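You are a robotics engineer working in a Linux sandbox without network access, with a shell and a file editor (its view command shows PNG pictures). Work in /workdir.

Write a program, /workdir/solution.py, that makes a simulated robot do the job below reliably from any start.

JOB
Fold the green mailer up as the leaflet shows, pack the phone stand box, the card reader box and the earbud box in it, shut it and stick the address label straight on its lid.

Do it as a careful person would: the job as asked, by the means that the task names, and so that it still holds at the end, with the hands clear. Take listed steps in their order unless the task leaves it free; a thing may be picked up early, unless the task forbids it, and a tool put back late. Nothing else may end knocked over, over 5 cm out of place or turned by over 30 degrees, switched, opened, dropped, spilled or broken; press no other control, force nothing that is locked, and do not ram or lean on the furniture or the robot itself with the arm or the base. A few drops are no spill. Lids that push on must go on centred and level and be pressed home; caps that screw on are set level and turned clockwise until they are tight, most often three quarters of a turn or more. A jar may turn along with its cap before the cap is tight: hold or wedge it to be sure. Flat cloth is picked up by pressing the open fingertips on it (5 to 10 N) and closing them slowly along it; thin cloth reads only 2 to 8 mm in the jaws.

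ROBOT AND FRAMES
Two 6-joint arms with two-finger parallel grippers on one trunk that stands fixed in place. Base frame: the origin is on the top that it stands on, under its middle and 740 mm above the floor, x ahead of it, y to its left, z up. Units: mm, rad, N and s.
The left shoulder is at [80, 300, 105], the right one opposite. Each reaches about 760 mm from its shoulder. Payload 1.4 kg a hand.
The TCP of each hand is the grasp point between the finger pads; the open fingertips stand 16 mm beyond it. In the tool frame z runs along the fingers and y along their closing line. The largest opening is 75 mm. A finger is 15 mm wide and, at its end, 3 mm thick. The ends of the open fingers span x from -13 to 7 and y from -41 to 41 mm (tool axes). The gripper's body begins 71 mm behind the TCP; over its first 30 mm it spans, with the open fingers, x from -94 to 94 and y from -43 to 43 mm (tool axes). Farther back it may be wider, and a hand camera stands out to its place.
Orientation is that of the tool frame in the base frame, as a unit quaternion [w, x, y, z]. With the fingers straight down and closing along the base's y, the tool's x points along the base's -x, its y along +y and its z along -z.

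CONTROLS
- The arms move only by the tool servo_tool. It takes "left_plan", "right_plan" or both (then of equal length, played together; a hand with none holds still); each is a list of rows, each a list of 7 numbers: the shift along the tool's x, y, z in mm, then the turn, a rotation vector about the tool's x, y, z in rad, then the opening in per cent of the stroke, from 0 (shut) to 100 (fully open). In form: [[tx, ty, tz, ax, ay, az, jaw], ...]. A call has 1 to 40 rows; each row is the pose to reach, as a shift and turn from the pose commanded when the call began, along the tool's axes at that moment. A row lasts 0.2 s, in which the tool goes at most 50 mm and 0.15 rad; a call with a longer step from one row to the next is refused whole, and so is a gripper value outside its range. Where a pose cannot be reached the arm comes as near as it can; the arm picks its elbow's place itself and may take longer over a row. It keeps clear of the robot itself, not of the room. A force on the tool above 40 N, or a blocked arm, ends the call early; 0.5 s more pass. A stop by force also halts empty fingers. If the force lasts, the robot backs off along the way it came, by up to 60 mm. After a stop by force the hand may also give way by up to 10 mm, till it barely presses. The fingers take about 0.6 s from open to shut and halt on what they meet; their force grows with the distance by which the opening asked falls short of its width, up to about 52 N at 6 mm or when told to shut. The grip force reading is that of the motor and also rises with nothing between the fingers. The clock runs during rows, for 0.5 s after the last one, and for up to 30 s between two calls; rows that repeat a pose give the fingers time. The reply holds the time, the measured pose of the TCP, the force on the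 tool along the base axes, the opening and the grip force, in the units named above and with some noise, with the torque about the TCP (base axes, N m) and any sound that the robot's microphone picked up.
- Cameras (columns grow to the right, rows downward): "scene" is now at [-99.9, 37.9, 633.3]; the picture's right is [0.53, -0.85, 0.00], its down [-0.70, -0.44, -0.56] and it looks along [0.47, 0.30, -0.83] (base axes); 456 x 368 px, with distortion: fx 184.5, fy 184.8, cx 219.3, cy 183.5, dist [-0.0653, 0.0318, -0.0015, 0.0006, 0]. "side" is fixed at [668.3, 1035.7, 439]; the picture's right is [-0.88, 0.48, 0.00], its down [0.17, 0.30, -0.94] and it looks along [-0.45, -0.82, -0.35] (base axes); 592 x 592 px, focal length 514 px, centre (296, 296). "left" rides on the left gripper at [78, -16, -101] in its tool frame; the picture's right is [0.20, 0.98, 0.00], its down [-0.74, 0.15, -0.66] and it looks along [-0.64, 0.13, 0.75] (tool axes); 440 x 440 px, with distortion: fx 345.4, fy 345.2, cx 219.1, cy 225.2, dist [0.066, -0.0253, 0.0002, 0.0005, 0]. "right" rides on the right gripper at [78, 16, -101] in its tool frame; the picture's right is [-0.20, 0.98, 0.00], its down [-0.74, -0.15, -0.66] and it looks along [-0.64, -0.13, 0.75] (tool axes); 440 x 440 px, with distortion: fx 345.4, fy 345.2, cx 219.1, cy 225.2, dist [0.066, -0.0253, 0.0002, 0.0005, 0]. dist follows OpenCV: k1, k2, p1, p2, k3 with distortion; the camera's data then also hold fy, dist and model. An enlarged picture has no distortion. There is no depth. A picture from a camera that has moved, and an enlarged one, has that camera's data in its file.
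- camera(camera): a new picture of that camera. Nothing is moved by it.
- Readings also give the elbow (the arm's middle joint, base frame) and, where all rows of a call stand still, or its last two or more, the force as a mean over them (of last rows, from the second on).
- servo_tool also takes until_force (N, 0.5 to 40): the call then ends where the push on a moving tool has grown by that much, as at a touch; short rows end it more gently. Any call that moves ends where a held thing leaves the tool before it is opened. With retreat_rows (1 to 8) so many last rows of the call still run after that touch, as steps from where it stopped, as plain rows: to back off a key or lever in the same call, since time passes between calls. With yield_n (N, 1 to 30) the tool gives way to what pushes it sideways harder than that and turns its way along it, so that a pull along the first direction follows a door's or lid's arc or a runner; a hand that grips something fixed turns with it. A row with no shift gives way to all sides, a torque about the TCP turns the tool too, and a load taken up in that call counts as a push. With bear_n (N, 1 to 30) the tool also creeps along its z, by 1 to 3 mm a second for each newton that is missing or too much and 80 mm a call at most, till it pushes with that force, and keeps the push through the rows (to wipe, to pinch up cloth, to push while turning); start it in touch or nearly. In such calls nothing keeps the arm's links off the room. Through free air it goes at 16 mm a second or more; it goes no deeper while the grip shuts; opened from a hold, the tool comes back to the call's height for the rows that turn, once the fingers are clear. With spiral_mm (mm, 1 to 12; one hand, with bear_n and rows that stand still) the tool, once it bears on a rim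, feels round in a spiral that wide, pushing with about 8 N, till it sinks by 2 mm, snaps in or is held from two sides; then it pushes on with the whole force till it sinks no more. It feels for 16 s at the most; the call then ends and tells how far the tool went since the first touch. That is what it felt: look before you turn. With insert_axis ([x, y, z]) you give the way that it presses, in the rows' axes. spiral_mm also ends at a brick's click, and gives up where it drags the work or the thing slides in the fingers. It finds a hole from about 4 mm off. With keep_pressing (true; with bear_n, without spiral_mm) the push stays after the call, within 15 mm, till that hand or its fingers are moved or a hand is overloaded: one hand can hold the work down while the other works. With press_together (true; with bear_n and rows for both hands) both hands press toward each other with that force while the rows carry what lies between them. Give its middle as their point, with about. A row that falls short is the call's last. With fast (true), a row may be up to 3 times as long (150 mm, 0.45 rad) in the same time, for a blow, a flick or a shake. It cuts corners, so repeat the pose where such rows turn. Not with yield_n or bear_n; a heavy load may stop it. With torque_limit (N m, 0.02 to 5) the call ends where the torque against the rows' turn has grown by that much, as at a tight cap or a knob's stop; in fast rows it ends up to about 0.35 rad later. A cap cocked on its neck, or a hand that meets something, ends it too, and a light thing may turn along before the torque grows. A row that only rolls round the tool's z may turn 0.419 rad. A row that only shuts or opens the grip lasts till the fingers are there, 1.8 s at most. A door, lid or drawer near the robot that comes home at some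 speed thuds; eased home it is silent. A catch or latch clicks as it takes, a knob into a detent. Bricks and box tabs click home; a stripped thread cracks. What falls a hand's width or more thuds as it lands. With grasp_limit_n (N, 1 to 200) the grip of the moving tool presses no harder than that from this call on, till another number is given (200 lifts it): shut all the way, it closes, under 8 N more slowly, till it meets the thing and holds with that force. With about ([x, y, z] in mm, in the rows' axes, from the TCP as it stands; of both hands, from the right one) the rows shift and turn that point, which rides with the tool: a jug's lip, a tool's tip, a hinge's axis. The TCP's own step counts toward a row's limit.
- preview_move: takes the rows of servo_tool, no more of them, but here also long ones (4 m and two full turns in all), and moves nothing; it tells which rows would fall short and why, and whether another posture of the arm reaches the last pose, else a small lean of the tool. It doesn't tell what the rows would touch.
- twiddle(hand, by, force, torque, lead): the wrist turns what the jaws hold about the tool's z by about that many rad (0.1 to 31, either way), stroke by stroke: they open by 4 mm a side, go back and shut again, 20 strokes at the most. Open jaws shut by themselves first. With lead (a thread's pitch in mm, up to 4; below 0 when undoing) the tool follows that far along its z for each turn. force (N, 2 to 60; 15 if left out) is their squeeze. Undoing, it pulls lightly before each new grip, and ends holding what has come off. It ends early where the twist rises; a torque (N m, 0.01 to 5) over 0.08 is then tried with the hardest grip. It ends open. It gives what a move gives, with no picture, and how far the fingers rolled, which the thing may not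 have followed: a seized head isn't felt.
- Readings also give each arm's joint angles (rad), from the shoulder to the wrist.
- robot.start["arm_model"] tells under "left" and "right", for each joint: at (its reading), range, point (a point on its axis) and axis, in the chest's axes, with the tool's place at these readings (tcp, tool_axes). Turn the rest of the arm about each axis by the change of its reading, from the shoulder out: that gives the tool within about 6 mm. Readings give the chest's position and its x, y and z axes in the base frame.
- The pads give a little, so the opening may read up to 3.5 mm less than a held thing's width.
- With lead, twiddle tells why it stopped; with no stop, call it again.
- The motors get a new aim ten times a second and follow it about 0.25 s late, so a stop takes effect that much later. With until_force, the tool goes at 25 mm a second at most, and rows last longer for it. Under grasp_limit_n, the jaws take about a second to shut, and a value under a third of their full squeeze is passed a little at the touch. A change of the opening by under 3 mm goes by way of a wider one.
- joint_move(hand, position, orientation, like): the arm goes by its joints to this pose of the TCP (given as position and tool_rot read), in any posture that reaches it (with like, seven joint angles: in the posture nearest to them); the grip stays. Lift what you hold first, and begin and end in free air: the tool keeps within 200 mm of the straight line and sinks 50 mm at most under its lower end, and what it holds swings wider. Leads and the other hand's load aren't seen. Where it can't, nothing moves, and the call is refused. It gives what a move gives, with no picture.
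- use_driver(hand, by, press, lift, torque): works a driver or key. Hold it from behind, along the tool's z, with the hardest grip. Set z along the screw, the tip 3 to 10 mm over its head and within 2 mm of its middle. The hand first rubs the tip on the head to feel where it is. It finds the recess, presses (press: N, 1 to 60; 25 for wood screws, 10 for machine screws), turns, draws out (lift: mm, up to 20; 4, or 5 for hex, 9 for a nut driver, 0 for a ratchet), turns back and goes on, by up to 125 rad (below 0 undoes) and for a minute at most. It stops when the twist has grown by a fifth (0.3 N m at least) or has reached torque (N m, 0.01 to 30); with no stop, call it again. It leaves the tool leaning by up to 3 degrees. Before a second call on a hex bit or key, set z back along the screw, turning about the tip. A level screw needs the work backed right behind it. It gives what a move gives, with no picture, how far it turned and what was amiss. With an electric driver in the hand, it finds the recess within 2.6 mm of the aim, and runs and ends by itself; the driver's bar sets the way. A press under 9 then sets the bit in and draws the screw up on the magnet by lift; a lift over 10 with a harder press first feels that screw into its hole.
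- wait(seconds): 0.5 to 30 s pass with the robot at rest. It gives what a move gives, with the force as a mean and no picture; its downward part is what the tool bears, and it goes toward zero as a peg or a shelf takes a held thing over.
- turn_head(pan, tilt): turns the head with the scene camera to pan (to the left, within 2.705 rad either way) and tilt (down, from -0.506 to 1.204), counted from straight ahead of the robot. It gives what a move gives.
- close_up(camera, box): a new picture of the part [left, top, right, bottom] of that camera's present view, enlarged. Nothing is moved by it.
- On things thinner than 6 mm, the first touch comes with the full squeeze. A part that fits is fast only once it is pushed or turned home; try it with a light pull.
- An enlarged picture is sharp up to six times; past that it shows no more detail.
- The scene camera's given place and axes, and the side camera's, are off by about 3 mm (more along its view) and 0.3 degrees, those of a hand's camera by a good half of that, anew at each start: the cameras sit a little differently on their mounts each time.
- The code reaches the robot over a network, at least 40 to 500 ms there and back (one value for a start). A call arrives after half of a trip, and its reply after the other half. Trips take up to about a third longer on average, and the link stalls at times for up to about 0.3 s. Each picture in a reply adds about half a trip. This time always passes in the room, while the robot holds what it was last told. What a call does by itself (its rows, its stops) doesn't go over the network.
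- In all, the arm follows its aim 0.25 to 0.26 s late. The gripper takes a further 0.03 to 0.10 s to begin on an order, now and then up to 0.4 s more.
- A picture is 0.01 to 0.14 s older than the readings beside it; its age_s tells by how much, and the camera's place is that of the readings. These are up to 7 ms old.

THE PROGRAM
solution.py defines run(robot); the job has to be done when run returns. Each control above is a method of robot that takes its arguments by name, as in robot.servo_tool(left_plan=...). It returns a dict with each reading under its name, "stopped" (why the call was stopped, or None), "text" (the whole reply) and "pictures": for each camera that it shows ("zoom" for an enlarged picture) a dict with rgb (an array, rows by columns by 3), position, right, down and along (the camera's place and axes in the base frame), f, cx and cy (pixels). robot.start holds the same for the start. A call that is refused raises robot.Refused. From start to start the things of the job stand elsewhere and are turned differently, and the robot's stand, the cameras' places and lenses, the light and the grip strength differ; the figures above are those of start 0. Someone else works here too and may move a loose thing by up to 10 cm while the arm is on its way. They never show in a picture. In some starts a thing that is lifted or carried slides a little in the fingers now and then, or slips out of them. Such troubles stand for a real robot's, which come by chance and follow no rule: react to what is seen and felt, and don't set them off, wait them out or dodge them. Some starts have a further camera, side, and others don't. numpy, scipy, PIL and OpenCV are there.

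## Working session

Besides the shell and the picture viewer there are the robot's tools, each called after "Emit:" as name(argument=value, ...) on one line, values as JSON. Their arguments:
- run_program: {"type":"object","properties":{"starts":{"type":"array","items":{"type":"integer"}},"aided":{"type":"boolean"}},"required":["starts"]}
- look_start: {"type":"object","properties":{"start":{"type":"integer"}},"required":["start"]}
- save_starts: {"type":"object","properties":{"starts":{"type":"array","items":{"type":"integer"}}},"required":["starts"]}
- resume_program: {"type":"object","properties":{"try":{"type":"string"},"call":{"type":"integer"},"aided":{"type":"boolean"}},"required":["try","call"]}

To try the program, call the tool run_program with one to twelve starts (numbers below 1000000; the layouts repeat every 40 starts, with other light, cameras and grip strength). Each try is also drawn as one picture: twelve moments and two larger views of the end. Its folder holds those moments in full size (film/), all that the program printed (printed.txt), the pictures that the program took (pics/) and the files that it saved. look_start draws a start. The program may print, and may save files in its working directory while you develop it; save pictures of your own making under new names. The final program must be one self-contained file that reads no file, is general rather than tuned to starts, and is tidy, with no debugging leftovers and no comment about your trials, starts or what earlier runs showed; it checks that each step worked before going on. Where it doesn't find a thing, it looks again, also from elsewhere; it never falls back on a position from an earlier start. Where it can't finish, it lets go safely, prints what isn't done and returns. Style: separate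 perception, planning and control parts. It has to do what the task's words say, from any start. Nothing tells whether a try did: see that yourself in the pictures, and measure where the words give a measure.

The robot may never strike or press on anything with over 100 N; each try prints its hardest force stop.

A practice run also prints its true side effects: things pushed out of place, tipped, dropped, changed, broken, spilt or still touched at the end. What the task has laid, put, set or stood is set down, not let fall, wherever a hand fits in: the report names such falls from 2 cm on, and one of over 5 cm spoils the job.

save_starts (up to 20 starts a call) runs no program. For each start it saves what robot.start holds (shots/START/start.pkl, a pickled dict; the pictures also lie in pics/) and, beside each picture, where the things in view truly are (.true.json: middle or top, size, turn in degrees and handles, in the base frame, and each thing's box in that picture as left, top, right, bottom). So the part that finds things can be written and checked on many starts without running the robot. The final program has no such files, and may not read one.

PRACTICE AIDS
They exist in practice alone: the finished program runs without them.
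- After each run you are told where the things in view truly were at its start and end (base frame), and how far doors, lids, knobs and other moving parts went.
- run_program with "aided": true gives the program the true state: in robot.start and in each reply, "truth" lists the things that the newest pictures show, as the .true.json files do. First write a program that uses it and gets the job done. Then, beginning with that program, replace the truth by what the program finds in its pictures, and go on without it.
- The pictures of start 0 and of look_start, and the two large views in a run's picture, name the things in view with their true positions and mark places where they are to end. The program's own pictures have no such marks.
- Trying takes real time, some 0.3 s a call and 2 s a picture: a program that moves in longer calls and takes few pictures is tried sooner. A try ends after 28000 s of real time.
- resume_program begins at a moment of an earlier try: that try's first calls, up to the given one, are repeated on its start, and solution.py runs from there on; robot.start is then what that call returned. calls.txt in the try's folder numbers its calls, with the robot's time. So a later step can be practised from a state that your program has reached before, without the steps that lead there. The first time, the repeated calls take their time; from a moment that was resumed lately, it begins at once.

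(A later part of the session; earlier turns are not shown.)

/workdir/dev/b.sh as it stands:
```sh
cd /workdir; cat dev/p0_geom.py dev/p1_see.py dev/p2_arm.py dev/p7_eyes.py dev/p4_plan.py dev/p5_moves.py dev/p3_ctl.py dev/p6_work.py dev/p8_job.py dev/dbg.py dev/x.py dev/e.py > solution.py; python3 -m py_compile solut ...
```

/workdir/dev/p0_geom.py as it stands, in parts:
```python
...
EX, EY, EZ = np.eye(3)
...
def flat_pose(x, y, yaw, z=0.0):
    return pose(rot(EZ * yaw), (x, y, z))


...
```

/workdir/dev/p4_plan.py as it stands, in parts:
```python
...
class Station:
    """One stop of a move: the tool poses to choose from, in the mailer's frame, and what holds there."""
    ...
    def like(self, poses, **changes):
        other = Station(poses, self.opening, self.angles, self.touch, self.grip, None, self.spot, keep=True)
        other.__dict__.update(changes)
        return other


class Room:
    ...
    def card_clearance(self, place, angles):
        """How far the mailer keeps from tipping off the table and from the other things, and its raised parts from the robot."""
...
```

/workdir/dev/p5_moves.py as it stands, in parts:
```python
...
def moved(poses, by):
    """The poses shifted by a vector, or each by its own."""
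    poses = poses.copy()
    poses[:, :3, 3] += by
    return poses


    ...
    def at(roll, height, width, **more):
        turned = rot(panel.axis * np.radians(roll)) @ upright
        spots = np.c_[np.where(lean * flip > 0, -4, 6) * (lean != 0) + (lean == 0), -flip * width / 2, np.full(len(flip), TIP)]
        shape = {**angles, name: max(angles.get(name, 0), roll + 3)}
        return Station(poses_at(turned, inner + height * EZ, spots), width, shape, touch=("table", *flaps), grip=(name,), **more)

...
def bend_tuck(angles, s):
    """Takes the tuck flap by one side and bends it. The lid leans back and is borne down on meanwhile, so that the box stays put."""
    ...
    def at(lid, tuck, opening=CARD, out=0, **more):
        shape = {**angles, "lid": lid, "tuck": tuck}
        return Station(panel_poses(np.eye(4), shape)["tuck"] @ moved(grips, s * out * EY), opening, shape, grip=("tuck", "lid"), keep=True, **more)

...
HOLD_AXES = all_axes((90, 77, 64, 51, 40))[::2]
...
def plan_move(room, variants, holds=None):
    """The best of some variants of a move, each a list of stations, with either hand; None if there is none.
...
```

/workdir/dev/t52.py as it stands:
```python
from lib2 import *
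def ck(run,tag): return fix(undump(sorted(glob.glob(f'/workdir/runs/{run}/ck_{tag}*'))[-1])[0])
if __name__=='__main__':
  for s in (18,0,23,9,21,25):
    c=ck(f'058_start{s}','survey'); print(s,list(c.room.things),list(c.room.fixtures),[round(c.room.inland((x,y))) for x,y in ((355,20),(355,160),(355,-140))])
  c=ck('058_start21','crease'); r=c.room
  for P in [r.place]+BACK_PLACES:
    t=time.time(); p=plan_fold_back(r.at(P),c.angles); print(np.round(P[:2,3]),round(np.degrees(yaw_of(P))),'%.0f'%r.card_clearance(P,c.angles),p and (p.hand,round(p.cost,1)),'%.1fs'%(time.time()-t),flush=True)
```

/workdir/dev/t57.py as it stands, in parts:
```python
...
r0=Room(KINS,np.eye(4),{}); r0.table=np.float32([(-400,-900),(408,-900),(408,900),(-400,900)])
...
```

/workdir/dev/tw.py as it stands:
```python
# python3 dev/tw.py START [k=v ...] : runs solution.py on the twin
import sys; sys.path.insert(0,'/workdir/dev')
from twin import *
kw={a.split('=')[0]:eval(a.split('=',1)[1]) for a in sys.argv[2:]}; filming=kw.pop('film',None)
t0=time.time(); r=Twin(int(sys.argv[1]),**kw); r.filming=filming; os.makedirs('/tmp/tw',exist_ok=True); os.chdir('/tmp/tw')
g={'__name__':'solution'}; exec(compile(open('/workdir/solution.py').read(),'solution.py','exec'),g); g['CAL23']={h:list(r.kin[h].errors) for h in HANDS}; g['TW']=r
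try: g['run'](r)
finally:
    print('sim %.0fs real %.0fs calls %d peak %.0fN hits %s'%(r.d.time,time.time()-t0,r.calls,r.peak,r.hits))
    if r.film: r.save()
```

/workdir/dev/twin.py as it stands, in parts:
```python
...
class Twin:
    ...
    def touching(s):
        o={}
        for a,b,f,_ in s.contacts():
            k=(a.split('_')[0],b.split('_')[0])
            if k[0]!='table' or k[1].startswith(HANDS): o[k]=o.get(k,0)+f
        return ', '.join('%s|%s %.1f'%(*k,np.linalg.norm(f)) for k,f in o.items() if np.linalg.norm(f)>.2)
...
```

```bash
cd /workdir; cat dev/p0_geom.py; cat dev/t57.py; cat dev/tws.sh
```

```text
import copy
import math
import re

import cv2
import numpy as np
from scipy.spatial.transform import Rotation

HANDS = ("left", "right")
EX, EY, EZ = np.eye(3)
IDENTITY = np.eye(4)


# ----------------------------------------------------------------------------
# Geometry
# ----------------------------------------------------------------------------

def unit(v):
    v = np.asarray(v, float)
    return v / np.linalg.norm(v, axis=-1, keepdims=True)


def dot(a, b):
    return (a * b).sum(-1)


def rot(vector):
    """Rotation matrix of a rotation vector."""
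    x, y, z = map(float, vector)
    angle, K = math.sqrt(x * x + y * y + z * z) + 1e-12, np.array([[0, -z, y], [z, 0, -x], [-y, x, 0]])
    return IDENTITY[:3, :3] + math.sin(angle) / angle * K + 2 * (math.sin(angle / 2) / angle) ** 2 * (K @ K)


def rotvec(R):
    return Rotation.from_matrix(R).as_rotvec()


def pose(R=np.eye(3), p=(0, 0, 0)):
    T = IDENTITY.copy()
    T[:3, :3], T[:3, 3] = R, p
    return T


def inv(T):
    return pose(T[:3, :3].T, -T[:3, :3].T @ T[:3, 3])


def apply(T, points):
    return np.asarray(points, float) @ T[:3, :3].T + T[:3, 3]


def shift(v):
    return pose(p=v)


def turn_about(point, vector):
    """The motion that turns by a rotation vector about a point."""
    R = rot(vector)
    return pose(R, np.asarray(point, float) - R @ np.asarray(point, float))


def flat_pose(x, y, yaw, z=0.0):
    return pose(rot(EZ * yaw), (x, y, z))


def yaw_of(T):
    return float(np.arctan2(T[1, 0], T[0, 0]))


def wrap(angle, period=2 * np.pi):
    return (angle + period / 2) % period - period / 2


def blend(A, B, t):
    return pose(A[:3, :3] @ rot(rotvec(A[:3, :3].T @ B[:3, :3]) * t), A[:3, 3] * (1 - t) + B[:3, 3] * t)


def gap(A, B):
    """Distance and angle between two poses."""
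    return np.linalg.norm(A[:3, 3] - B[:3, 3]), np.linalg.norm(rotvec(A[:3, :3].T @ B[:3, :3]))


def axes(z, x=None, y=None):
    """Tool axes with the fingers along z and the tool's x or y as near as can be to the one given."""
    z = unit(z)
    if y is not None:
        x = unit(np.cross(y, z))
    y = unit(np.cross(z, x))
    return np.column_stack([np.cross(y, z), y, z])


def inside(polygon, xy):
    """Which of the points lie in the polygon."""
    a, b = polygon[:, None], np.roll(polygon, -1, 0)[:, None]
    x, y = xy[None, :, 0], xy[None, :, 1]
    spans = (a[..., 1] > y) != (b[..., 1] > y)
    rise = np.where(spans, b[..., 1] - a[..., 1], 1.0)
    return (spans & (x < a[..., 0] + (y - a[..., 1]) * (b[..., 0] - a[..., 0]) / rise)).sum(0) % 2 == 1


# ----------------------------------------------------------------------------
# The mailer's die cut. Its frame: x towards the front wall, z up, origin under
# the floor's middle. Names end in + or - for the side of y they lie on.
# ----------------------------------------------------------------------------

CARD = 3.0
HALF_X, HALF_Y = 61.5, 103.0


class Panel:
    """A flat piece of the blank; the outline's closing edge is its crease."""

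    def __init__(self, parent, pivot, axis, outline, creases=()):
        self.parent, self.axis = parent, np.array(axis, float)
        self.pivot = np.array([*pivot, CARD / 2])
        self.outline = np.array(outline, float)
        half, quarter = (turn_about(self.pivot, self.axis * angle) - IDENTITY for angle in (np.pi, np.pi / 2))
        self.sine, self.versine = quarter - half / 2, half / 2
        self.cuts = [(self.outline[i], self.outline[i + 1]) for i in range(len(outline) - 1) if i not in creases]


def die_cut():
    def both(half):
        return half + [(x, -y) for x, y in half[::-1]]

    def across(half):
        return half + [(-x, y) for x, y in half[::-1]]

    notch = [(126.5, 10), (122, 8.9), (118.5, 6), (116.5, 0), (118.5, -6), (122, -8.9), (126.5, -10)]
    corner = [(-285.5 - 22 * np.sin(a), 66 + 22 * np.cos(a)) for a in np.linspace(0, np.pi / 2, 5)]
    panels = {
        "floor": Panel(None, (0, 0), EZ, both([(-HALF_X, HALF_Y), (HALF_X, HALF_Y)]), creases=(0, 1, 2)),
        "front": Panel("floor", (HALF_X, 0), -EY, [(HALF_X, 100), (126.5, 100)] + notch + [(126.5, -100), (HALF_X, -100)], (0, 9)),
        "back": Panel("floor", (-HALF_X, 0), EY, both([(-HALF_X, 100), (-128, 100)]), creases=(0, 1, 2)),
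        "lid": Panel("back", (-128, 0), EY, both([(-128, 92.5), (-248.5, 92.5)]), creases=(0, 1, 2)),
        "tuck": Panel("lid", (-248.5, 0), EY, both([(-248.5, 88)] + corner)),
    }
    sides = {
        "front ear": ("front", 100, [(65.7, 100), (65.7, 155), (69, 158.5), (108, 158.5), (123, 133), (124, 100)], ()),
        "back ear": ("back", 100, [(-66, 100), (-66, 155), (-69.5, 158.5), (-110, 158.5), (-123.5, 134), (-125, 100)], ()),
        "outer": ("floor", HALF_Y, across([(63, HALF_Y), (63, 168)]), (1,)),
        "top": ("outer", 168, across([(60, 168), (60, 174.5)]), (0, 1, 2)),
        "inner": ("top", 174.5, across([(59.5, 174.5), (56.5, 240), (44, 240), (43, 243), (23, 243), (22, 240)]), (2, 3, 4, 6, 7, 8)),
        "wing": ("lid", 92.5, [(-131.5, 92.5), (-134, 104), (-143, 120), (-159, 136), (-181, 149), (-222.5, 149), (-241, 92.5)], ()),
    }
    for side, tag in ((1, "+"), (-1, "-")):
        for name, (parent, crease, outline, creases) in sides.items():
            parent += tag if parent in sides else ""
            panels[name + tag] = Panel(parent, (0, side * crease), side * EX, [(x, side * y) for x, y in outline], creases)
    for x in (-32.5, 32.5):
        for y in (-97.5, 97.5):
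            slot = np.array([(x - 13, y - 2.25), (x + 13, y - 2.25), (x + 13, y + 2.25), (x - 13, y + 2.25)])
            panels["floor"].cuts += [(slot[i], slot[i - 1]) for i in range(4)]
            SLOTS.append(slot)
    return panels


SLOTS = []
PANELS = die_cut()


def panel_poses(place, angles):
    """Each panel's pose, for the floor's pose and the creases' angles in degrees."""
    poses = {}
    for name, panel in PANELS.items():
        poses[name] = place if panel.parent is None else poses[panel.parent]
        if angles.get(name):
            angle = math.radians(angles[name])
            poses[name] = poses[name] @ (IDENTITY + math.sin(angle) * panel.sine + (1 - math.cos(angle)) * panel.versine)
    return poses
# t57.py op "(yaws)" : feasibility map
from t52 import *
r0=Room(KINS,np.eye(4),{}); r0.table=np.float32([(-400,-900),(408,-900),(408,900),(-400,900)])
a0={'tuck':float(os.environ.get('TK',25)),'front':90,'front ear+':-25,'front ear-':-25,'inner+':22,'inner-':22}
a1={**a0,'back':84,'back ear+':-7,'back ear-':-7}
a2={**a1,'front':80,'back':78,**{n:78 for n in PANELS if 'ear' in n}}
a3={**a2,'outer+':46,'outer-':46}
a4=side_at(side_at(a3,'+',90,180),'-',90,180)
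a5={**a4,'wing+':95,'wing-':95}
def pk(r,n,f,src):
    r=copy.copy(r); r.things={n:Box(flat_pose(*src,0.3),ITEMS[n].size)}; r.filled=f; return plan_pack(r,a5,n)
OPS={'back':({**a0,'back':42},plan_fold_back),'fe':(a1,lambda r,a:plan_ear(r,a,'front ear-')),'be':({**a1,'front ear-':78},lambda r,a:plan_ear(r,a,'back ear-')),
 'curl':(a2,lambda r,a:plan_curl(r,a,'-')),'roll':(a3,lambda r,a:plan_roll(r,a,'-')),'wing':({**a4,'wing+':95},lambda r,a:plan_wing(r,a,'wing-')),
 'pack':(a5,lambda r,a:pk(r,'phone stand box',0,(280,470))),'pack3':(a5,lambda r,a:pk(r,'earbud box',34,(280,470))),'tb':(a5,plan_bend_tuck),'ti':({**a5,'lid':24,'tuck':50},plan_tuck_in),
 'pt':({'front':60},lambda r,a:plan_pinch(r,a,'tuck')),'pi':({'front':60},lambda r,a:plan_pinch(r,a,'inner-')),'bend':({'front':60,'inner+':22,'inner-':22},plan_bend_front),'crease':(a0,plan_crease_back)}
if __name__=='__main__':
 XS=eval(os.environ.get('XS','(260,300,340)')); YS=eval(os.environ.get('YS','(-120,-60,0,60,120)'))
 for op in sys.argv[1].split(','):
  A,f=OPS[op]; print(op,XS,YS)
  for yaw in eval(sys.argv[2]):
    o=''
    for x in XS:
      for y in YS:
        P=flat_pose(x,y,np.radians(yaw)); r=r0.at(P); r.filled=54*(op in('tb','ti'))
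        if r.card_clearance(P,A)<3: o+='  xx '; continue
        p=f(r,A); o+=' %s%.1f'%(p.hand[0],p.cost) if p else '  -- '
      o+='|'
    if re.search('[lr]',o): print('%4d'%yaw,o,flush=True)
# sh dev/tws.sh FROM angles x,y,yawdeg [more]
cd /workdir; export MALLOC_TRIM_THRESHOLD_=1000000000 MALLOC_MMAP_THRESHOLD_=1000000000; sh dev/b.sh; rm -f /tmp/tw/*; F="$1"; A="$2"; P="$3"; shift 3
FROM="$F" timeout 560 python3 dev/tw.py 18 "angles=$A" "place=(lambda x,y,a:flat_pose(x,y,np.radians(a)))($P)" errors=False "$@"
```

```bash
cd /workdir/dev; export MALLOC_TRIM_THRESHOLD_=1000000000 MALLOC_MMAP_THRESHOLD_=1000000000; sh b.sh; for tk in 0 30 50; do echo TK $tk; TK=$tk XS="(280,310)" YS="(-70,0,70)" timeout 180 python3 t57.py pack3 "range(-180,1,30)"; done; cat twin.py | head -120
```

```text
TK 0
pack3 (280, 310) (-70, 0, 70)
-180  l0.3 l0.3 l0.3| l0.3 l0.3 l0.3|
-150  l0.3 l0.3 l0.3| l0.3 l0.3 l0.3|
-120  l0.3 l0.3 l0.3| l0.3 l0.3 l0.3|
 -90  l0.4 l0.3 l0.3| l0.4 l0.3 l0.3|
 -60   --  l0.4 l0.3|  --  l0.4 l0.3|
 -30   --   --  l0.5|  --   --  l0.5|
TK 30
pack3 (280, 310) (-70, 0, 70)
-180  l0.3 l0.3 l0.3| l0.3 l0.3 l0.3|
-150  l1.2 l0.4 l0.3|  --  l0.4 l0.3|
-120  l1.0 l1.0 l1.0| l1.0 l1.0 l1.0|
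 -90  l1.0 l1.0 l1.0| l1.0 l1.0 l1.0|
 -60   --  l1.1 l1.0|  --  l1.0 l1.0|
TK 50
pack3 (280, 310) (-70, 0, 70)
-180  l0.5 l0.5 l0.5| l0.5 l0.5 l0.5|
-150   --  l0.8 l0.6|  --  l0.6 l0.5|
"""Local MuJoCo stand-in for the robot (dev only)."""
import mujoco, os, sys
for _f in ('p0_geom','p1_see','p2_arm','dbg'): exec(open(f'/workdir/dev/{_f}.py').read())
from scipy.spatial import ConvexHull
PAR=dict(mu_f=1.0,mu_c=0.45,mu_t=0.4,k=4.2,g=.6,y0=17,f=5,h0=.85,h1=.55,tau=7,noslip=0,dt=0.002,kp=[250,450,450,25,25,20],lag=[.7,3,1.5,10,9.5,8])
TN={'front':'front wall','back':'back wall','lid':'lid','tuck':'tuck flap'}
for t,s in (('+','right'),('-','left')):
    for a,b in (('front ear','front ear'),('back ear','back ear'),('outer','outer wall'),('top','wall top'),('inner','inner wall'),('wing','lid wing')): TN[a+t]=s+' '+b
ITEMS={'phone stand box':((100,45,17),(200,45,45),.12),'card reader box':((70,40,17),(215,190,50),.06),'earbud box':((55,55,20),(120,70,170),.06)}
def things(s):
    T={}
    for f in glob.glob(f'/workdir/shots/{s%40}/pics/*.true.json'):
        for t in json.load(open(f))['things']: T[t['name'].replace('green mailer ','')]=t
    return T
def mailer(T):
    m=T['green mailer']; y=np.radians(m['yaw']); c=np.array(m['centre'][:2]); best=None
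    for k in range(4):
        M=flat_pose(*c,y+k*np.pi/2); e=0
        for n,p in PANELS.items():
            if n in TN and TN[n] in T: e+=np.linalg.norm(apply(M,[*p.outline.mean(0),0])[:2]-T[TN[n]]['centre'][:2])
        if 'inside' in T: e+=np.linalg.norm(apply(M,[-4,0,0])[:2]-T['inside']['top'][:2])
        if best is None or e<best[0]: best=e,M
    return best[1]
def S(v): return ' '.join('%.6g'%x for x in np.ravel(v))
def Q(R): x,y,z,w=Rotation.from_matrix(R).as_quat(); return [w,x,y,z]
class Refused(Exception): pass
class Twin:
    Refused=Refused
    def __init__(s,start,errors=True,angles=None,place=None,aided=True,items=True,**par):
        s.P=P={**PAR,**par}; s.aided=aided; s.rng=rng=np.random.default_rng(start); s.number=start
        s.st=st=pickle.load(open(f'/workdir/shots/{start%40}/start.pkl','rb')); T=things(start)
        s.kin={h:Kinematics(st['arm_model'][h],np.array(st['chest position'])) for h in HANDS}
        for h in HANDS:
            if errors: s.kin[h].errors=rng.normal(0,1,41)*Kinematics.SPREAD*0.1; s.kin[h].errors[12:24]=0
        s.mount={h:inv(s._rp(st,h))@View(st['pictures'][h]).pose for h in HANDS}
        meshes=[]; s.colour={}
        def mesh(pts): meshes.append(f'<mesh name="m{len(meshes)}" vertex="{S(np.array(pts)/1000)}"/>'); return f'type="mesh" mesh="m{len(meshes)-1}"'
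        def cap(a,b,r,t='capsule'): return f'type="{t}" fromto="{S(np.r_[a,b]/1000)}" size="{r/1000}"'
        body=''; act=''; eq=''
        for hi,h in enumerate(HANDS):
            K=s.kin[h]; F,pl,tu=K.chain(np.zeros(6)); tp=lambda p:apply(F,p); ct=f'contype="{2<<hi}" conaffinity="{1|8|(4>>hi)}"'; g=lambda n,x,c='.25 .25 .26':f'<geom name="{h} {n}" {x} {ct} mass="0" rgba="{c} 1" friction="{P["mu_f"]}" priority="1"/>'
            G=['',g('upper',cap(pl[1]+EZ*50,pl[2],33),'.8 .8 .8'),g('fore',cap(pl[2]-EX*60+EZ*30,pl[3],30),'.8 .8 .8')+g('elbow',cap(pl[2]-EY*15,pl[2]+EY*15,40)),
               g('wrist',cap(pl[3],pl[4]-EX*60,22))+g('motor',cap(pl[4]-EX*38,pl[4]-EX*100,31,'cylinder')),g('j6',cap(tp((-44,0,-185)),tp((-44,0,-130)),31,'cylinder')),
               g('body',cap(tp((-44,0,-130)),tp((-44,0,-75)),31,'cylinder'))+g('rail',mesh([tp((x,y,z)) for x in(-96,7) for y in(-43,43) for z in(-75,-60)]))+g('lump',mesh([tp((x,y,z)) for x in(-97,-70) for y in(-20,20) for z in(-98,-73)]))
               +g('camera',mesh(apply(F@s.mount[h],[(x,y,z) for x in(-13,13) for y in(-13,13) for z in(-22,-2)])))+g('rod',cap(tp((-20,0,-110)),apply(F@s.mount[h],(0,0,-14)),4))]
            com=[pl[0],(pl[1]+pl[2])/2,(pl[2]+pl[3])/2,pl[4],pl[4],tp((-38,0,-90))]; b=''
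            for j in range(6):
                kp=P['kp'][j]; b+=f'<body name="{h}{j}" gravcomp="1"><inertial pos="{S(com[j]/1000)}" mass="{[.3,1.2,1,.45,.35,.6][j]}" diaginertia=".001 .001 .001"/><joint name="{h}{j}" pos="{S(pl[j]/1000)}" axis="{S(tu[j])}" armature="{.03 if j<3 else .004}" damping="{kp*.05}" frictionloss="{kp*P["lag"][j]/1000}" solreffriction="0.005 1" solimpfriction=".99 .99 .001"/>'+G[j]
                act+=f'<position name="{h}{j}" joint="{h}{j}" kp="{kp}"/>'
            for sd in(1,-1):
                fp=finger_points(0,sd); b+=f'<body name="{h}f{sd}" gravcomp="1"><inertial pos="{S(tp((0,0,-30))/1000)}" mass=".05" diaginertia="1e-4 1e-4 1e-4"/><joint name="{h}f{sd}" type="slide" axis="{S(F[:3,1]*sd)}" range="0 .0375" armature=".3" damping="60" solreflimit=".004 1" solimplimit=".99 .999 .001"/>'
                b+=''.join(g(f'finger{sd}_{i}',mesh(tp(fp[i:i+2].reshape(-1,3)))) for i in range(len(fp)-1))+'</body>'
            b+=f'<site name="{h}" pos="{S(F[:3,3]/1000)}" quat="{S(Q(F[:3,:3]))}"/>'+'</body>'*6; body+=b
            eq+=f'<joint joint1="{h}f1" joint2="{h}f-1" solref=".004 1" solimp=".99 .999 .001"/>'
            act+=f'<position name="{h}g" joint="{h}f1" kp="35000" forcerange="-104 104"/>'
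        M=mailer(T) if place is None else place
        def panel(n):
            p=PANELS[n]; o=p.outline.copy()
            if p.parent:
                nrm=np.cross(p.axis,EZ)[:2]; d=(o-p.pivot[:2])@nrm; o=o+np.outer(np.where(np.abs(d)<.1,1.5,0),nrm)
            if n.startswith('inner'): o=o[np.abs(o[:,1])<241]; o[:,1]=np.clip(o[:,1],-239.4,239.4)
            if n=='floor': o=o*[60/61.5,101.5/103]
            if n.startswith('outer'): o[:,1]=np.clip(o[:,1],-167,167)
            area=abs(cv2.contourArea(p.outline.astype(np.float32)))
            x=f'<body name="{n}"'+(f' pos="{S(M[:3,3]/1000)}" quat="{S(Q(M[:3,:3]))}"><freejoint name="floor"/>' if not p.parent else f'><joint name="{n}" pos="{S(p.pivot/1000)}" axis="{S(p.axis)}" armature="2e-5" damping=".002" range="-1.2 {1.65 if n[:-1] in("top","inner") else 3.1}"/>')
            x+=f'<geom name="{n}" {mesh([(*v,z) for v in o for z in(0,3)])} mass="{area*5e-7}" contype="1" conaffinity="9" friction="{P["mu_c"]}" rgba=".3 .5 .36 1"/>'
            if n=='floor': x+=''.join(f'<site name="slot{t}" pos="0 {sd*.0965} .0015"/>' for t,sd in(('+',1),('-',-1)))
            return x+''.join(panel(c) for c in PANELS if PANELS[c].parent==n)+'</body>'
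        body+=panel('floor')
        for t,sd in(('+',1),('-',-1)): eq+=f'<joint name="latch{t}" joint1="inner{t}" joint2="top{t}" polycoef="3.1416 -1 0 0 0" active="false" solref=".004 1" solimp=".99 .999 .001"/>'
        s.loose=[]
        for n,(sz,col,m) in {**ITEMS,'label feeder':((120,118,75),(50,55,62),1.0)}.items():
            if n not in T or (not items and n in ITEMS): continue
            t=T[n]; zz=0
            if items=='in' and n in ITEMS: t={'centre':apply(M,(7,0,0)),'yaw':np.degrees(yaw_of(M))+90}; zz=3.1+17.05*list(ITEMS).index(n)
            s.loose.append(n); body+=f'<body name="{n}" pos="{t["centre"][0]/1000} {t["centre"][1]/1000} {sz[2]/2000+zz/1000}" quat="{S(Q(rot(EZ*np.radians(t["yaw"]))))}"><freejoint name="{n}"/><geom name="{n}" type="box" size="{S(np.array(sz)/2000)}" mass="{m}" contype="1" conaffinity="9" friction=".5" rgba="{S(np.array(col)/255)} 1"/></body>'
        xml=f'''<mujoco><compiler angle="radian" autolimits="true"/><option timestep="{P['dt']}" integrator="implicitfast" cone="elliptic" impratio="10" noslip_iterations="{P['noslip']}"/>
<default><geom solref=".004 1" solimp=".98 .998 .001"/></default><asset>{''.join(meshes)}</asset><worldbody><geom name="table" type="plane" size="2 2 1" contype="8" conaffinity="7" friction="{P['mu_t']}" rgba=".5 .45 .33 1"/>{body}</worldbody><equality>{eq}</equality><actuator>{act}</actuator></mujoco>'''
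        s.m=m=mujoco.MjModel.from_xml_string(xml); s.d=d=mujoco.MjData(m)
        s.qi={h:[m.joint(f'{h}{j}').qposadr[0] for j in range(6)] for h in HANDS}; s.ai={h:[m.actuator(f'{h}{j}').id for j in range(6)] for h in HANDS}
        s.cn=[n for n in PANELS if n!='floor']; s.ci=np.array([m.joint(n).qposadr[0] for n in s.cn]); s.cj=np.array([m.joint(n).id for n in s.cn])
        s.clen=np.array([np.linalg.norm(PANELS[n].outline[0]-PANELS[n].outline[-1]) for n in s.cn])/1000
        m.jnt_stiffness[s.cj]=P['k']*s.clen; s.cd=m.jnt_dofadr[s.cj]; m.dof_frictionloss[s.cd]=P['k']*s.clen*np.radians(P['f']); m.dof_solref[s.cd]=[.004,1]; m.dof_solimp[s.cd,:2]=.9999; s.plastic=np.zeros(len(s.cn))
        for n,a in (angles or {}).items(): i=s.cn.index(n); d.qpos[s.ci[i]]=s.plastic[i]=np.radians(a)
        s.cmd={}; s.goal={}; s.jaw={h:75. for h in HANDS}; s.jnow=dict(s.jaw); s.limit={h:200 for h in HANDS}; s.head=list(st['head pan, tilt'])
        for h in HANDS:
            K=s.kin[h]; q=K.rest; d.qpos[s.qi[h]]=d.ctrl[s.ai[h]]=q+K.departure(q); s.cmd[h]=K.forward(q)
            for sd in(1,-1): d.joint(f'{h}f{sd}').qpos=.0375
        s.scene_err=pose(rot(rng.normal(0,.004,3)),rng.normal(0,2.5,3)) if errors else np.eye(4)
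        s.faces=None; s.film=[]; s.hits={}; s.calls=0; s.peak=0; s.sound=[]; s.filming=None; s.run(0.2)
        s.start={**s.reply(),'arm_model':st['arm_model'],'pictures':{c:s.picture(c) for c in('scene','left','right')}}; s.start['pictures']['side']=st['pictures']['side']
    def _rp(s,r,h): w,x,y,z=r[h+'_tool_rot']; return pose(Rotation.from_quat([x,y,z,w]).as_matrix(),r[h+'_position'])
    def qread(s,h): K=s.kin[h]; q=s.d.qpos[s.qi[h]]; return q-K.departure(q-K.errors[:6])
    def tool(s,h): return pose(s.d.site(h).xmat.reshape(3,3),s.d.site(h).xpos*1000)
    def body(s,n): return pose(s.d.body(n).xmat.reshape(3,3),s.d.body(n).xpos*1000)
    def angles(s): return dict(zip(s.cn,np.degrees(s.d.qpos[s.ci])))
    def contacts(s):
        f=np.zeros(6)
        for i,c in enumerate(s.d.contact):
            mujoco.mj_contactForce(s.m,s.d,i,f)
            if f[0]>.05: yield s.m.geom(c.geom1).name,s.m.geom(c.geom2).name,c.frame.reshape(3,3).T@f[:3],c.pos*1000
    def force(s,h): return sum([f*(b.startswith(h)-a.startswith(h)) for a,b,f,_ in s.contacts()],np.zeros(3))
    def touching(s):
        o={}
        for a,b,f,_ in s.contacts():
            k=(a.split('_')[0],b.split('_')[0])
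            if k[0]!='table' or k[1].startswith(HANDS): o[k]=o.get(k,0)+f
        return ', '.join('%s|%s %.1f'%(*k,np.linalg.norm(f)) for k,f in o.items() if np.linalg.norm(f)>.2)
    def run(s,t,to=None):
        m,d,P=s.m,s.d,s.P; n=max(1,round(t/.02)); frm={h:d.ctrl[s.ai[h]].copy() for h in HANDS}
        for i in range(n):
            for h in HANDS:
                if to and h in to: d.ctrl[s.ai[h]]=frm[h]+(to[h]-frm[h])*(i+1)/n
                w=2000*d.joint(h+'f1').qpos[0]; s.jnow[h]=np.clip(s.jnow[h]+np.clip((s.jaw[h] or -6)-s.jnow[h],-2.5,2.5),w-7,w+7); a=m.actuator(h+'g'); d.ctrl[a.id]=s.jnow[h]/2000; a.forcerange[0]=-2*min(52,s.limit[h])
            a=d.qpos[s.ci]; r=s.plastic; sg=np.sign(a-r); y=np.radians(P['y0']); x=a*sg-y; r=r*sg
            r=np.maximum(r,np.where(x>0,x/(1+P['h0']),x)); r+=np.maximum(np.where(x>0,x/(1+P['h1']),x)-r,0)*.02/P['tau']; s.plastic=np.where(sg==0,s.plastic,r*sg); m.qpos_spring[s.ci]=s.plastic
            s.dmg=np.maximum(getattr(s,'dmg',0),np.abs(np.degrees(s.plastic))); ke=P['k']*s.clen*17*(P['g']+(1-P['g'])*np.exp(-s.dmg/8))/(17+.85*s.dmg); m.jnt_stiffness[s.cj]=ke; m.dof_frictionloss[s.cd]=ke*np.radians(P['f'])
            for t_ in'+-':
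                k=m.equality('latch'+t_).id
                if not d.eq_active[k]:
```

```bash
cd /workdir; cat dev/p3_ctl.py; cat dev/tw.py
```

```text
# ----------------------------------------------------------------------------
# Control, part 1: moving the arms
# ----------------------------------------------------------------------------

LAG = np.array([0.7, 3.0, 1.5, 10, 9.5, 8]) * 1e-3  # by how much friction keeps each turning joint behind its aim
NO_FORCE = np.zeros(3)


class Trouble(Exception):
    """A step did not work."""


def read_pose(reply, hand):
    w, x, y, z = reply[hand + "_tool_rot"]
    return pose(Rotation.from_quat([x, y, z, w]).as_matrix(), reply[hand + "_position"])


class Goal:
    """A true tool pose, a jaw opening, and the force that a spot of the tool is to exert there. None keeps what was."""

    def __init__(self, pose=None, opening=None, force=NO_FORCE, spot=(0, 0, TIP)):
        self.pose, self.opening, self.force, self.spot = pose, opening, force, spot


class Arm:
    """What is known of one arm: its readings, and the aim that it was last given."""

    def __init__(self, hand, start):
        self.hand = hand
        self.kin = Kinematics(start["arm_model"][hand], np.array(start["chest position"]))
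        self.heading = np.zeros(6)
        self.q = self.kin.rest.copy()
        self.read(start)
        self.aim_here()
        self.jaw = min(self.opening, FULL)
        self.mount = inv(self.read_pose) @ View(start["pictures"][hand]).pose

    def read(self, reply):
        q = np.array(reply[self.hand + "_joint angles"])[JOINTS]
        self.heading = np.clip(self.heading + (q - self.q) / 0.004, -1, 1)
        self.q, self.read_pose = q, read_pose(reply, self.hand)
        self.opening = reply[self.hand + "_gripper_width"]
        self.grip = reply[self.hand + "_finger_force"]
        self.force = np.array(reply[self.hand + "_force"])

    def aim_here(self):
        self.q_aim, self.sent = self.q.copy(), self.read_pose
        self.trim, self.drive, self.give = np.zeros((3, 6))

    @property
    def true_q(self):
        return self.q + self.kin.departure(self.q, self.heading)

    @property
    def pose(self):
        """Where the tool truly is."""
        return self.kin.forward(self.true_q)

    @property
    def aim(self):
        return self.kin.true_pose(self.q_aim)

    @property
    def tip(self):
        return apply(self.pose, (0, 0, TIP))

    def camera(self, q, heading, errors):
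        """Where the hand's camera is at some readings, if the arm errs so."""
        tool = self.kin.frame_for(errors) @ self.kin.as_read(q + self.kin.departure(q, heading, errors))
        return tool @ self.mount @ pose(rot(errors[27:30]), errors[24:27])

    def softness(self, spot):
        """The matrix that turns a force at a spot of the tool into the mm that it gives."""
        levers = self.kin.levers(self.q, spot)
        return levers.T @ (levers / STIFFNESS[:, None]) / 1000


class Arms:
    """Moves both arms along paths of true tool poses."""

    def __init__(self, robot):
        self.robot = robot
        self.arm = {hand: Arm(hand, robot.start) for hand in HANDS}
        self.reply = robot.start

    def __getitem__(self, hand):
        return self.arm[hand]

    def take(self, reply):
        self.reply = reply
        if "left_position" in reply:
            for arm in self.arm.values():
                arm.read(reply)
        return reply

    def wait(self, seconds):
        self.take(self.robot.wait(seconds=seconds))

    def move(self, paths, step=30.0, turn=0.12, hold=0, **options):
        """Runs paths {hand: [Goal, ...]} side by side in straight pieces. Returns None, or why the move ended early."""
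        stops = {}
        for hand, path in paths.items():
            arm = self.arm[hand]
            stops[hand] = [(arm.aim, arm.give, arm.jaw)]
            for goal in path:
                T, _, jaw = stops[hand][-1]
                T = T if goal.pose is None else goal.pose
                give = arm.kin.yielding(arm.kin.inverse(T), goal.force, goal.spot)
                stops[hand].append((T, give, jaw if goal.opening is None else goal.opening))
        rows = {hand: [] for hand in paths}
        for i in range(1, max(len(s) for s in stops.values())):
            ends = {hand: (s[min(i, len(s)) - 1], s[min(i, len(s) - 1)]) for hand, s in stops.items()}
            gaps = [gap(a[0], b[0]) for a, b in ends.values()]
            count = max(1, *(int(np.ceil(max(d / step, a / turn) - 1e-3)) for d, a in gaps))
            for hand, (a, b) in ends.items():
                for t in np.arange(1, count + 1) / count:
                    q = self.arm[hand].kin.inverse(blend(a[0], b[0], t))
                    rows[hand].append((q, a[1] + (b[1] - a[1]) * t, a[2] + (b[2] - a[2]) * t))
        return self.play({hand: r + r[-1:] * hold for hand, r in rows.items()}, **options)

    def play(self, rows, holding=False, **options):
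        """Runs rows {hand: [(joint readings, the joints' give, opening), ...]} of equal length.

        Where a thing leaves the fingers, they go on unless they are to keep holding it."""
        for _ in range(1000):
            rows = self.within_limits(rows)
            why = self.send({hand: each[:40] for hand, each in rows.items()}, **options)
            done = 40
            if why:
                if "left the tool" not in why or (holding and min(self.arm[hand].opening for hand in rows) < 0.8):
                    return why
                done = int(re.search(r"row (\d+)", why)[1])
                for hand, each in rows.items():
                    self.arm[hand].jaw = each[min(done, len(each)) - 1][2]
                done = max(min(done, len(each) - 1), 1)
            rows = {hand: each[done:] for hand, each in rows.items()}
            if not any(rows.values()):
                break
        return None

    def send(self, rows, **options):
        plans, last = {}, {}
        for hand, each in rows.items():
            arm, plans[hand + "_plan"] = self.arm[hand], []
            for q, give, jaw in each:
                arm.drive = np.clip(arm.drive + (q - arm.q_aim) / 0.003, -1, 1)
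                arm.trim = arm.trim * np.exp(-np.abs(q - arm.q_aim).max())
                arm.q_aim, arm.give, arm.jaw = q, give, jaw
                last[hand] = arm.kin.as_read(np.clip(q + give + arm.trim + LAG * arm.drive, arm.kin.low, arm.kin.high))
                D = inv(arm.sent) @ last[hand]
                plans[hand + "_plan"].append([*map(float, D[:3, 3]), *map(float, rotvec(D[:3, :3])), float(np.clip(100 * jaw / FULL, 0, 100))])
        reply = self.take(self.robot.servo_tool(**plans, **options))
        short = [line for line in reply["text"].splitlines() if "out of reach" in line or "short by" in line]
        for hand in rows:
            self.arm[hand].sent = last[hand]
            if reply["stopped"] or any(line.startswith(hand) for line in short):
                self.arm[hand].aim_here()
        return reply["stopped"] or (short[0] if short else None)

    def within_limits(self, rows):
        """The same rows, with more put in wherever a step would be too long."""
        def fill(a, b):
            share = 0
            for hand in rows:
                ends = np.array([a[hand][0] + a[hand][1], b[hand][0] + b[hand][1]])
                distance, angle = gap(*self.arm[hand].kin.forward(ends))
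                share = max(share, distance / 38, angle / 0.105, np.abs(ends[0] - ends[1]).max() / 0.2)
            if share <= 1:
                return [b]
            count = int(np.ceil(share))
            parts = [{h: tuple(u + (v - u) * i / count for u, v in zip(a[h], b[h])) for h in rows} for i in range(count + 1)]
            return [row for pair in zip(parts, parts[1:]) for row in fill(*pair)]

        done = [{hand: (self.arm[hand].q_aim, self.arm[hand].give, self.arm[hand].jaw) for hand in rows}]
        for row in zip(*rows.values()):
            done += fill(done[-1], dict(zip(rows, row)))
        return {hand: [row[hand] for row in done[1:]] for hand in rows}

    def settle(self, hands, tries=3, tolerance=0.8):
        """Trims the aims in free air until the tools stand where they are wanted."""
        for _ in range(tries):
            off = [self.arm[h] for h in hands if np.linalg.norm(self.arm[h].tip - apply(self.arm[h].aim, (0, 0, TIP))) > tolerance]
            if not off:
                break
            for arm in off:
                arm.trim = np.clip(arm.trim + 0.7 * (arm.q_aim - arm.q), -0.03, 0.03)
            self.play({arm.hand: [(arm.q_aim, arm.give, arm.jaw)] * 2 for arm in off})
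# python3 dev/tw.py START [k=v ...] : runs solution.py on the twin
import sys; sys.path.insert(0,'/workdir/dev')
from twin import *
kw={a.split('=')[0]:eval(a.split('=',1)[1]) for a in sys.argv[2:]}; filming=kw.pop('film',None)
t0=time.time(); r=Twin(int(sys.argv[1]),**kw); r.filming=filming; os.makedirs('/tmp/tw',exist_ok=True); os.chdir('/tmp/tw')
g={'__name__':'solution'}; exec(compile(open('/workdir/solution.py').read(),'solution.py','exec'),g); g['CAL23']={h:list(r.kin[h].errors) for h in HANDS}; g['TW']=r
try: g['run'](r)
finally:
    print('sim %.0fs real %.0fs calls %d peak %.0fN hits %s'%(r.d.time,time.time()-t0,r.calls,r.peak,r.hits))
    if r.film: r.save()
```

```bash
cd /workdir/dev; export MALLOC_TRIM_THRESHOLD_=1000000000 MALLOC_MMAP_THRESHOLD_=1000000000; cat > t70.py <<'E'
from t57 import *
def hold_pile(room,during,z):
    pl=[(7,0),(20,0),(7,15),(7,-15)]
    poses=np.vstack([touching(HOLD_AXES,np.array([x,y,z]),-EZ) for x,y in pl]); bias=3*(1+poses[:,2,2])
    st=[]
    for each in (during[i] for i in (8,5,2)):
        st.append(Station(poses,0.0,each.angles,touch=('pile',),bias=0.0 if st else bias,keep=bool(st),tag='down',press=15))
    return st+[st[-1].like(moved(poses,14*EZ),tag='near')]
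def f(r,a): return plan_move(r,lambda side:[bend_tuck(a,s) for s in(1,-1)],lambda st,side:hold_pile(r,st,57))
A={**a5,'tuck':0}
for yaw in range(-180,1,20):
    o=''
    for x in (270,310,345):
      for y in (-120,-60,0,60,120):
        P=flat_pose(x,y,np.radians(yaw)); r=r0.at(P); r.filled=54
        if r.card_clearance(P,A)<3: o+='  xx '; continue
        p=f(r,A); o+=' %s%.1f'%(p.hand[0],p.cost) if p else '  -- '
      o+='|'
    print('%4d'%yaw,o,flush=True)
E
timeout 500 python3 t70.py
```

```text
-180  l0.9  --   --   --  r0.9| l0.9  --  l1.1  --  r0.9| l0.9  --  l1.0  --  r0.9|
-160  l0.8 l0.9  --  r0.9  -- | l0.8 l0.8 l1.0  --  r1.0| l0.8 l0.8  --   --  l0.9|
-140  l0.9 l1.2  --   --   -- | l0.8 l1.0 l1.4  --   -- | l0.8 l0.9 l1.1 l1.2  -- |
-120  l0.9 l1.0  --   --   -- | l0.8 l1.0  --   --   -- | l0.8 l0.9 l1.2  --   -- |
-100   --   --   --   --   -- |  --   --   --   --   -- |  --   --   --   --   -- |
 -80   --   --   --   --   -- |  --   --   --  r2.0  -- |  --   --   --   --   -- |
 -60   --   --   --   --   -- |  --   --  r1.3 r1.3 r1.4|  --   --  r1.2 r1.1 r1.1|
 -40   --   --   --   --  r1.2|  --   --  r1.6 r1.2 r1.0|  --   --  r1.5 r1.3 r1.0|
 -20   --   --   --  r1.3 r1.1|  --   --   --  r1.2 r1.1|  --   --  r1.4 r1.1 r1.1|
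   0  l0.9 l1.1  --  r1.1 r0.9| l0.9  --   --   --  r0.9| l0.9  --   --   --  r0.9|
```

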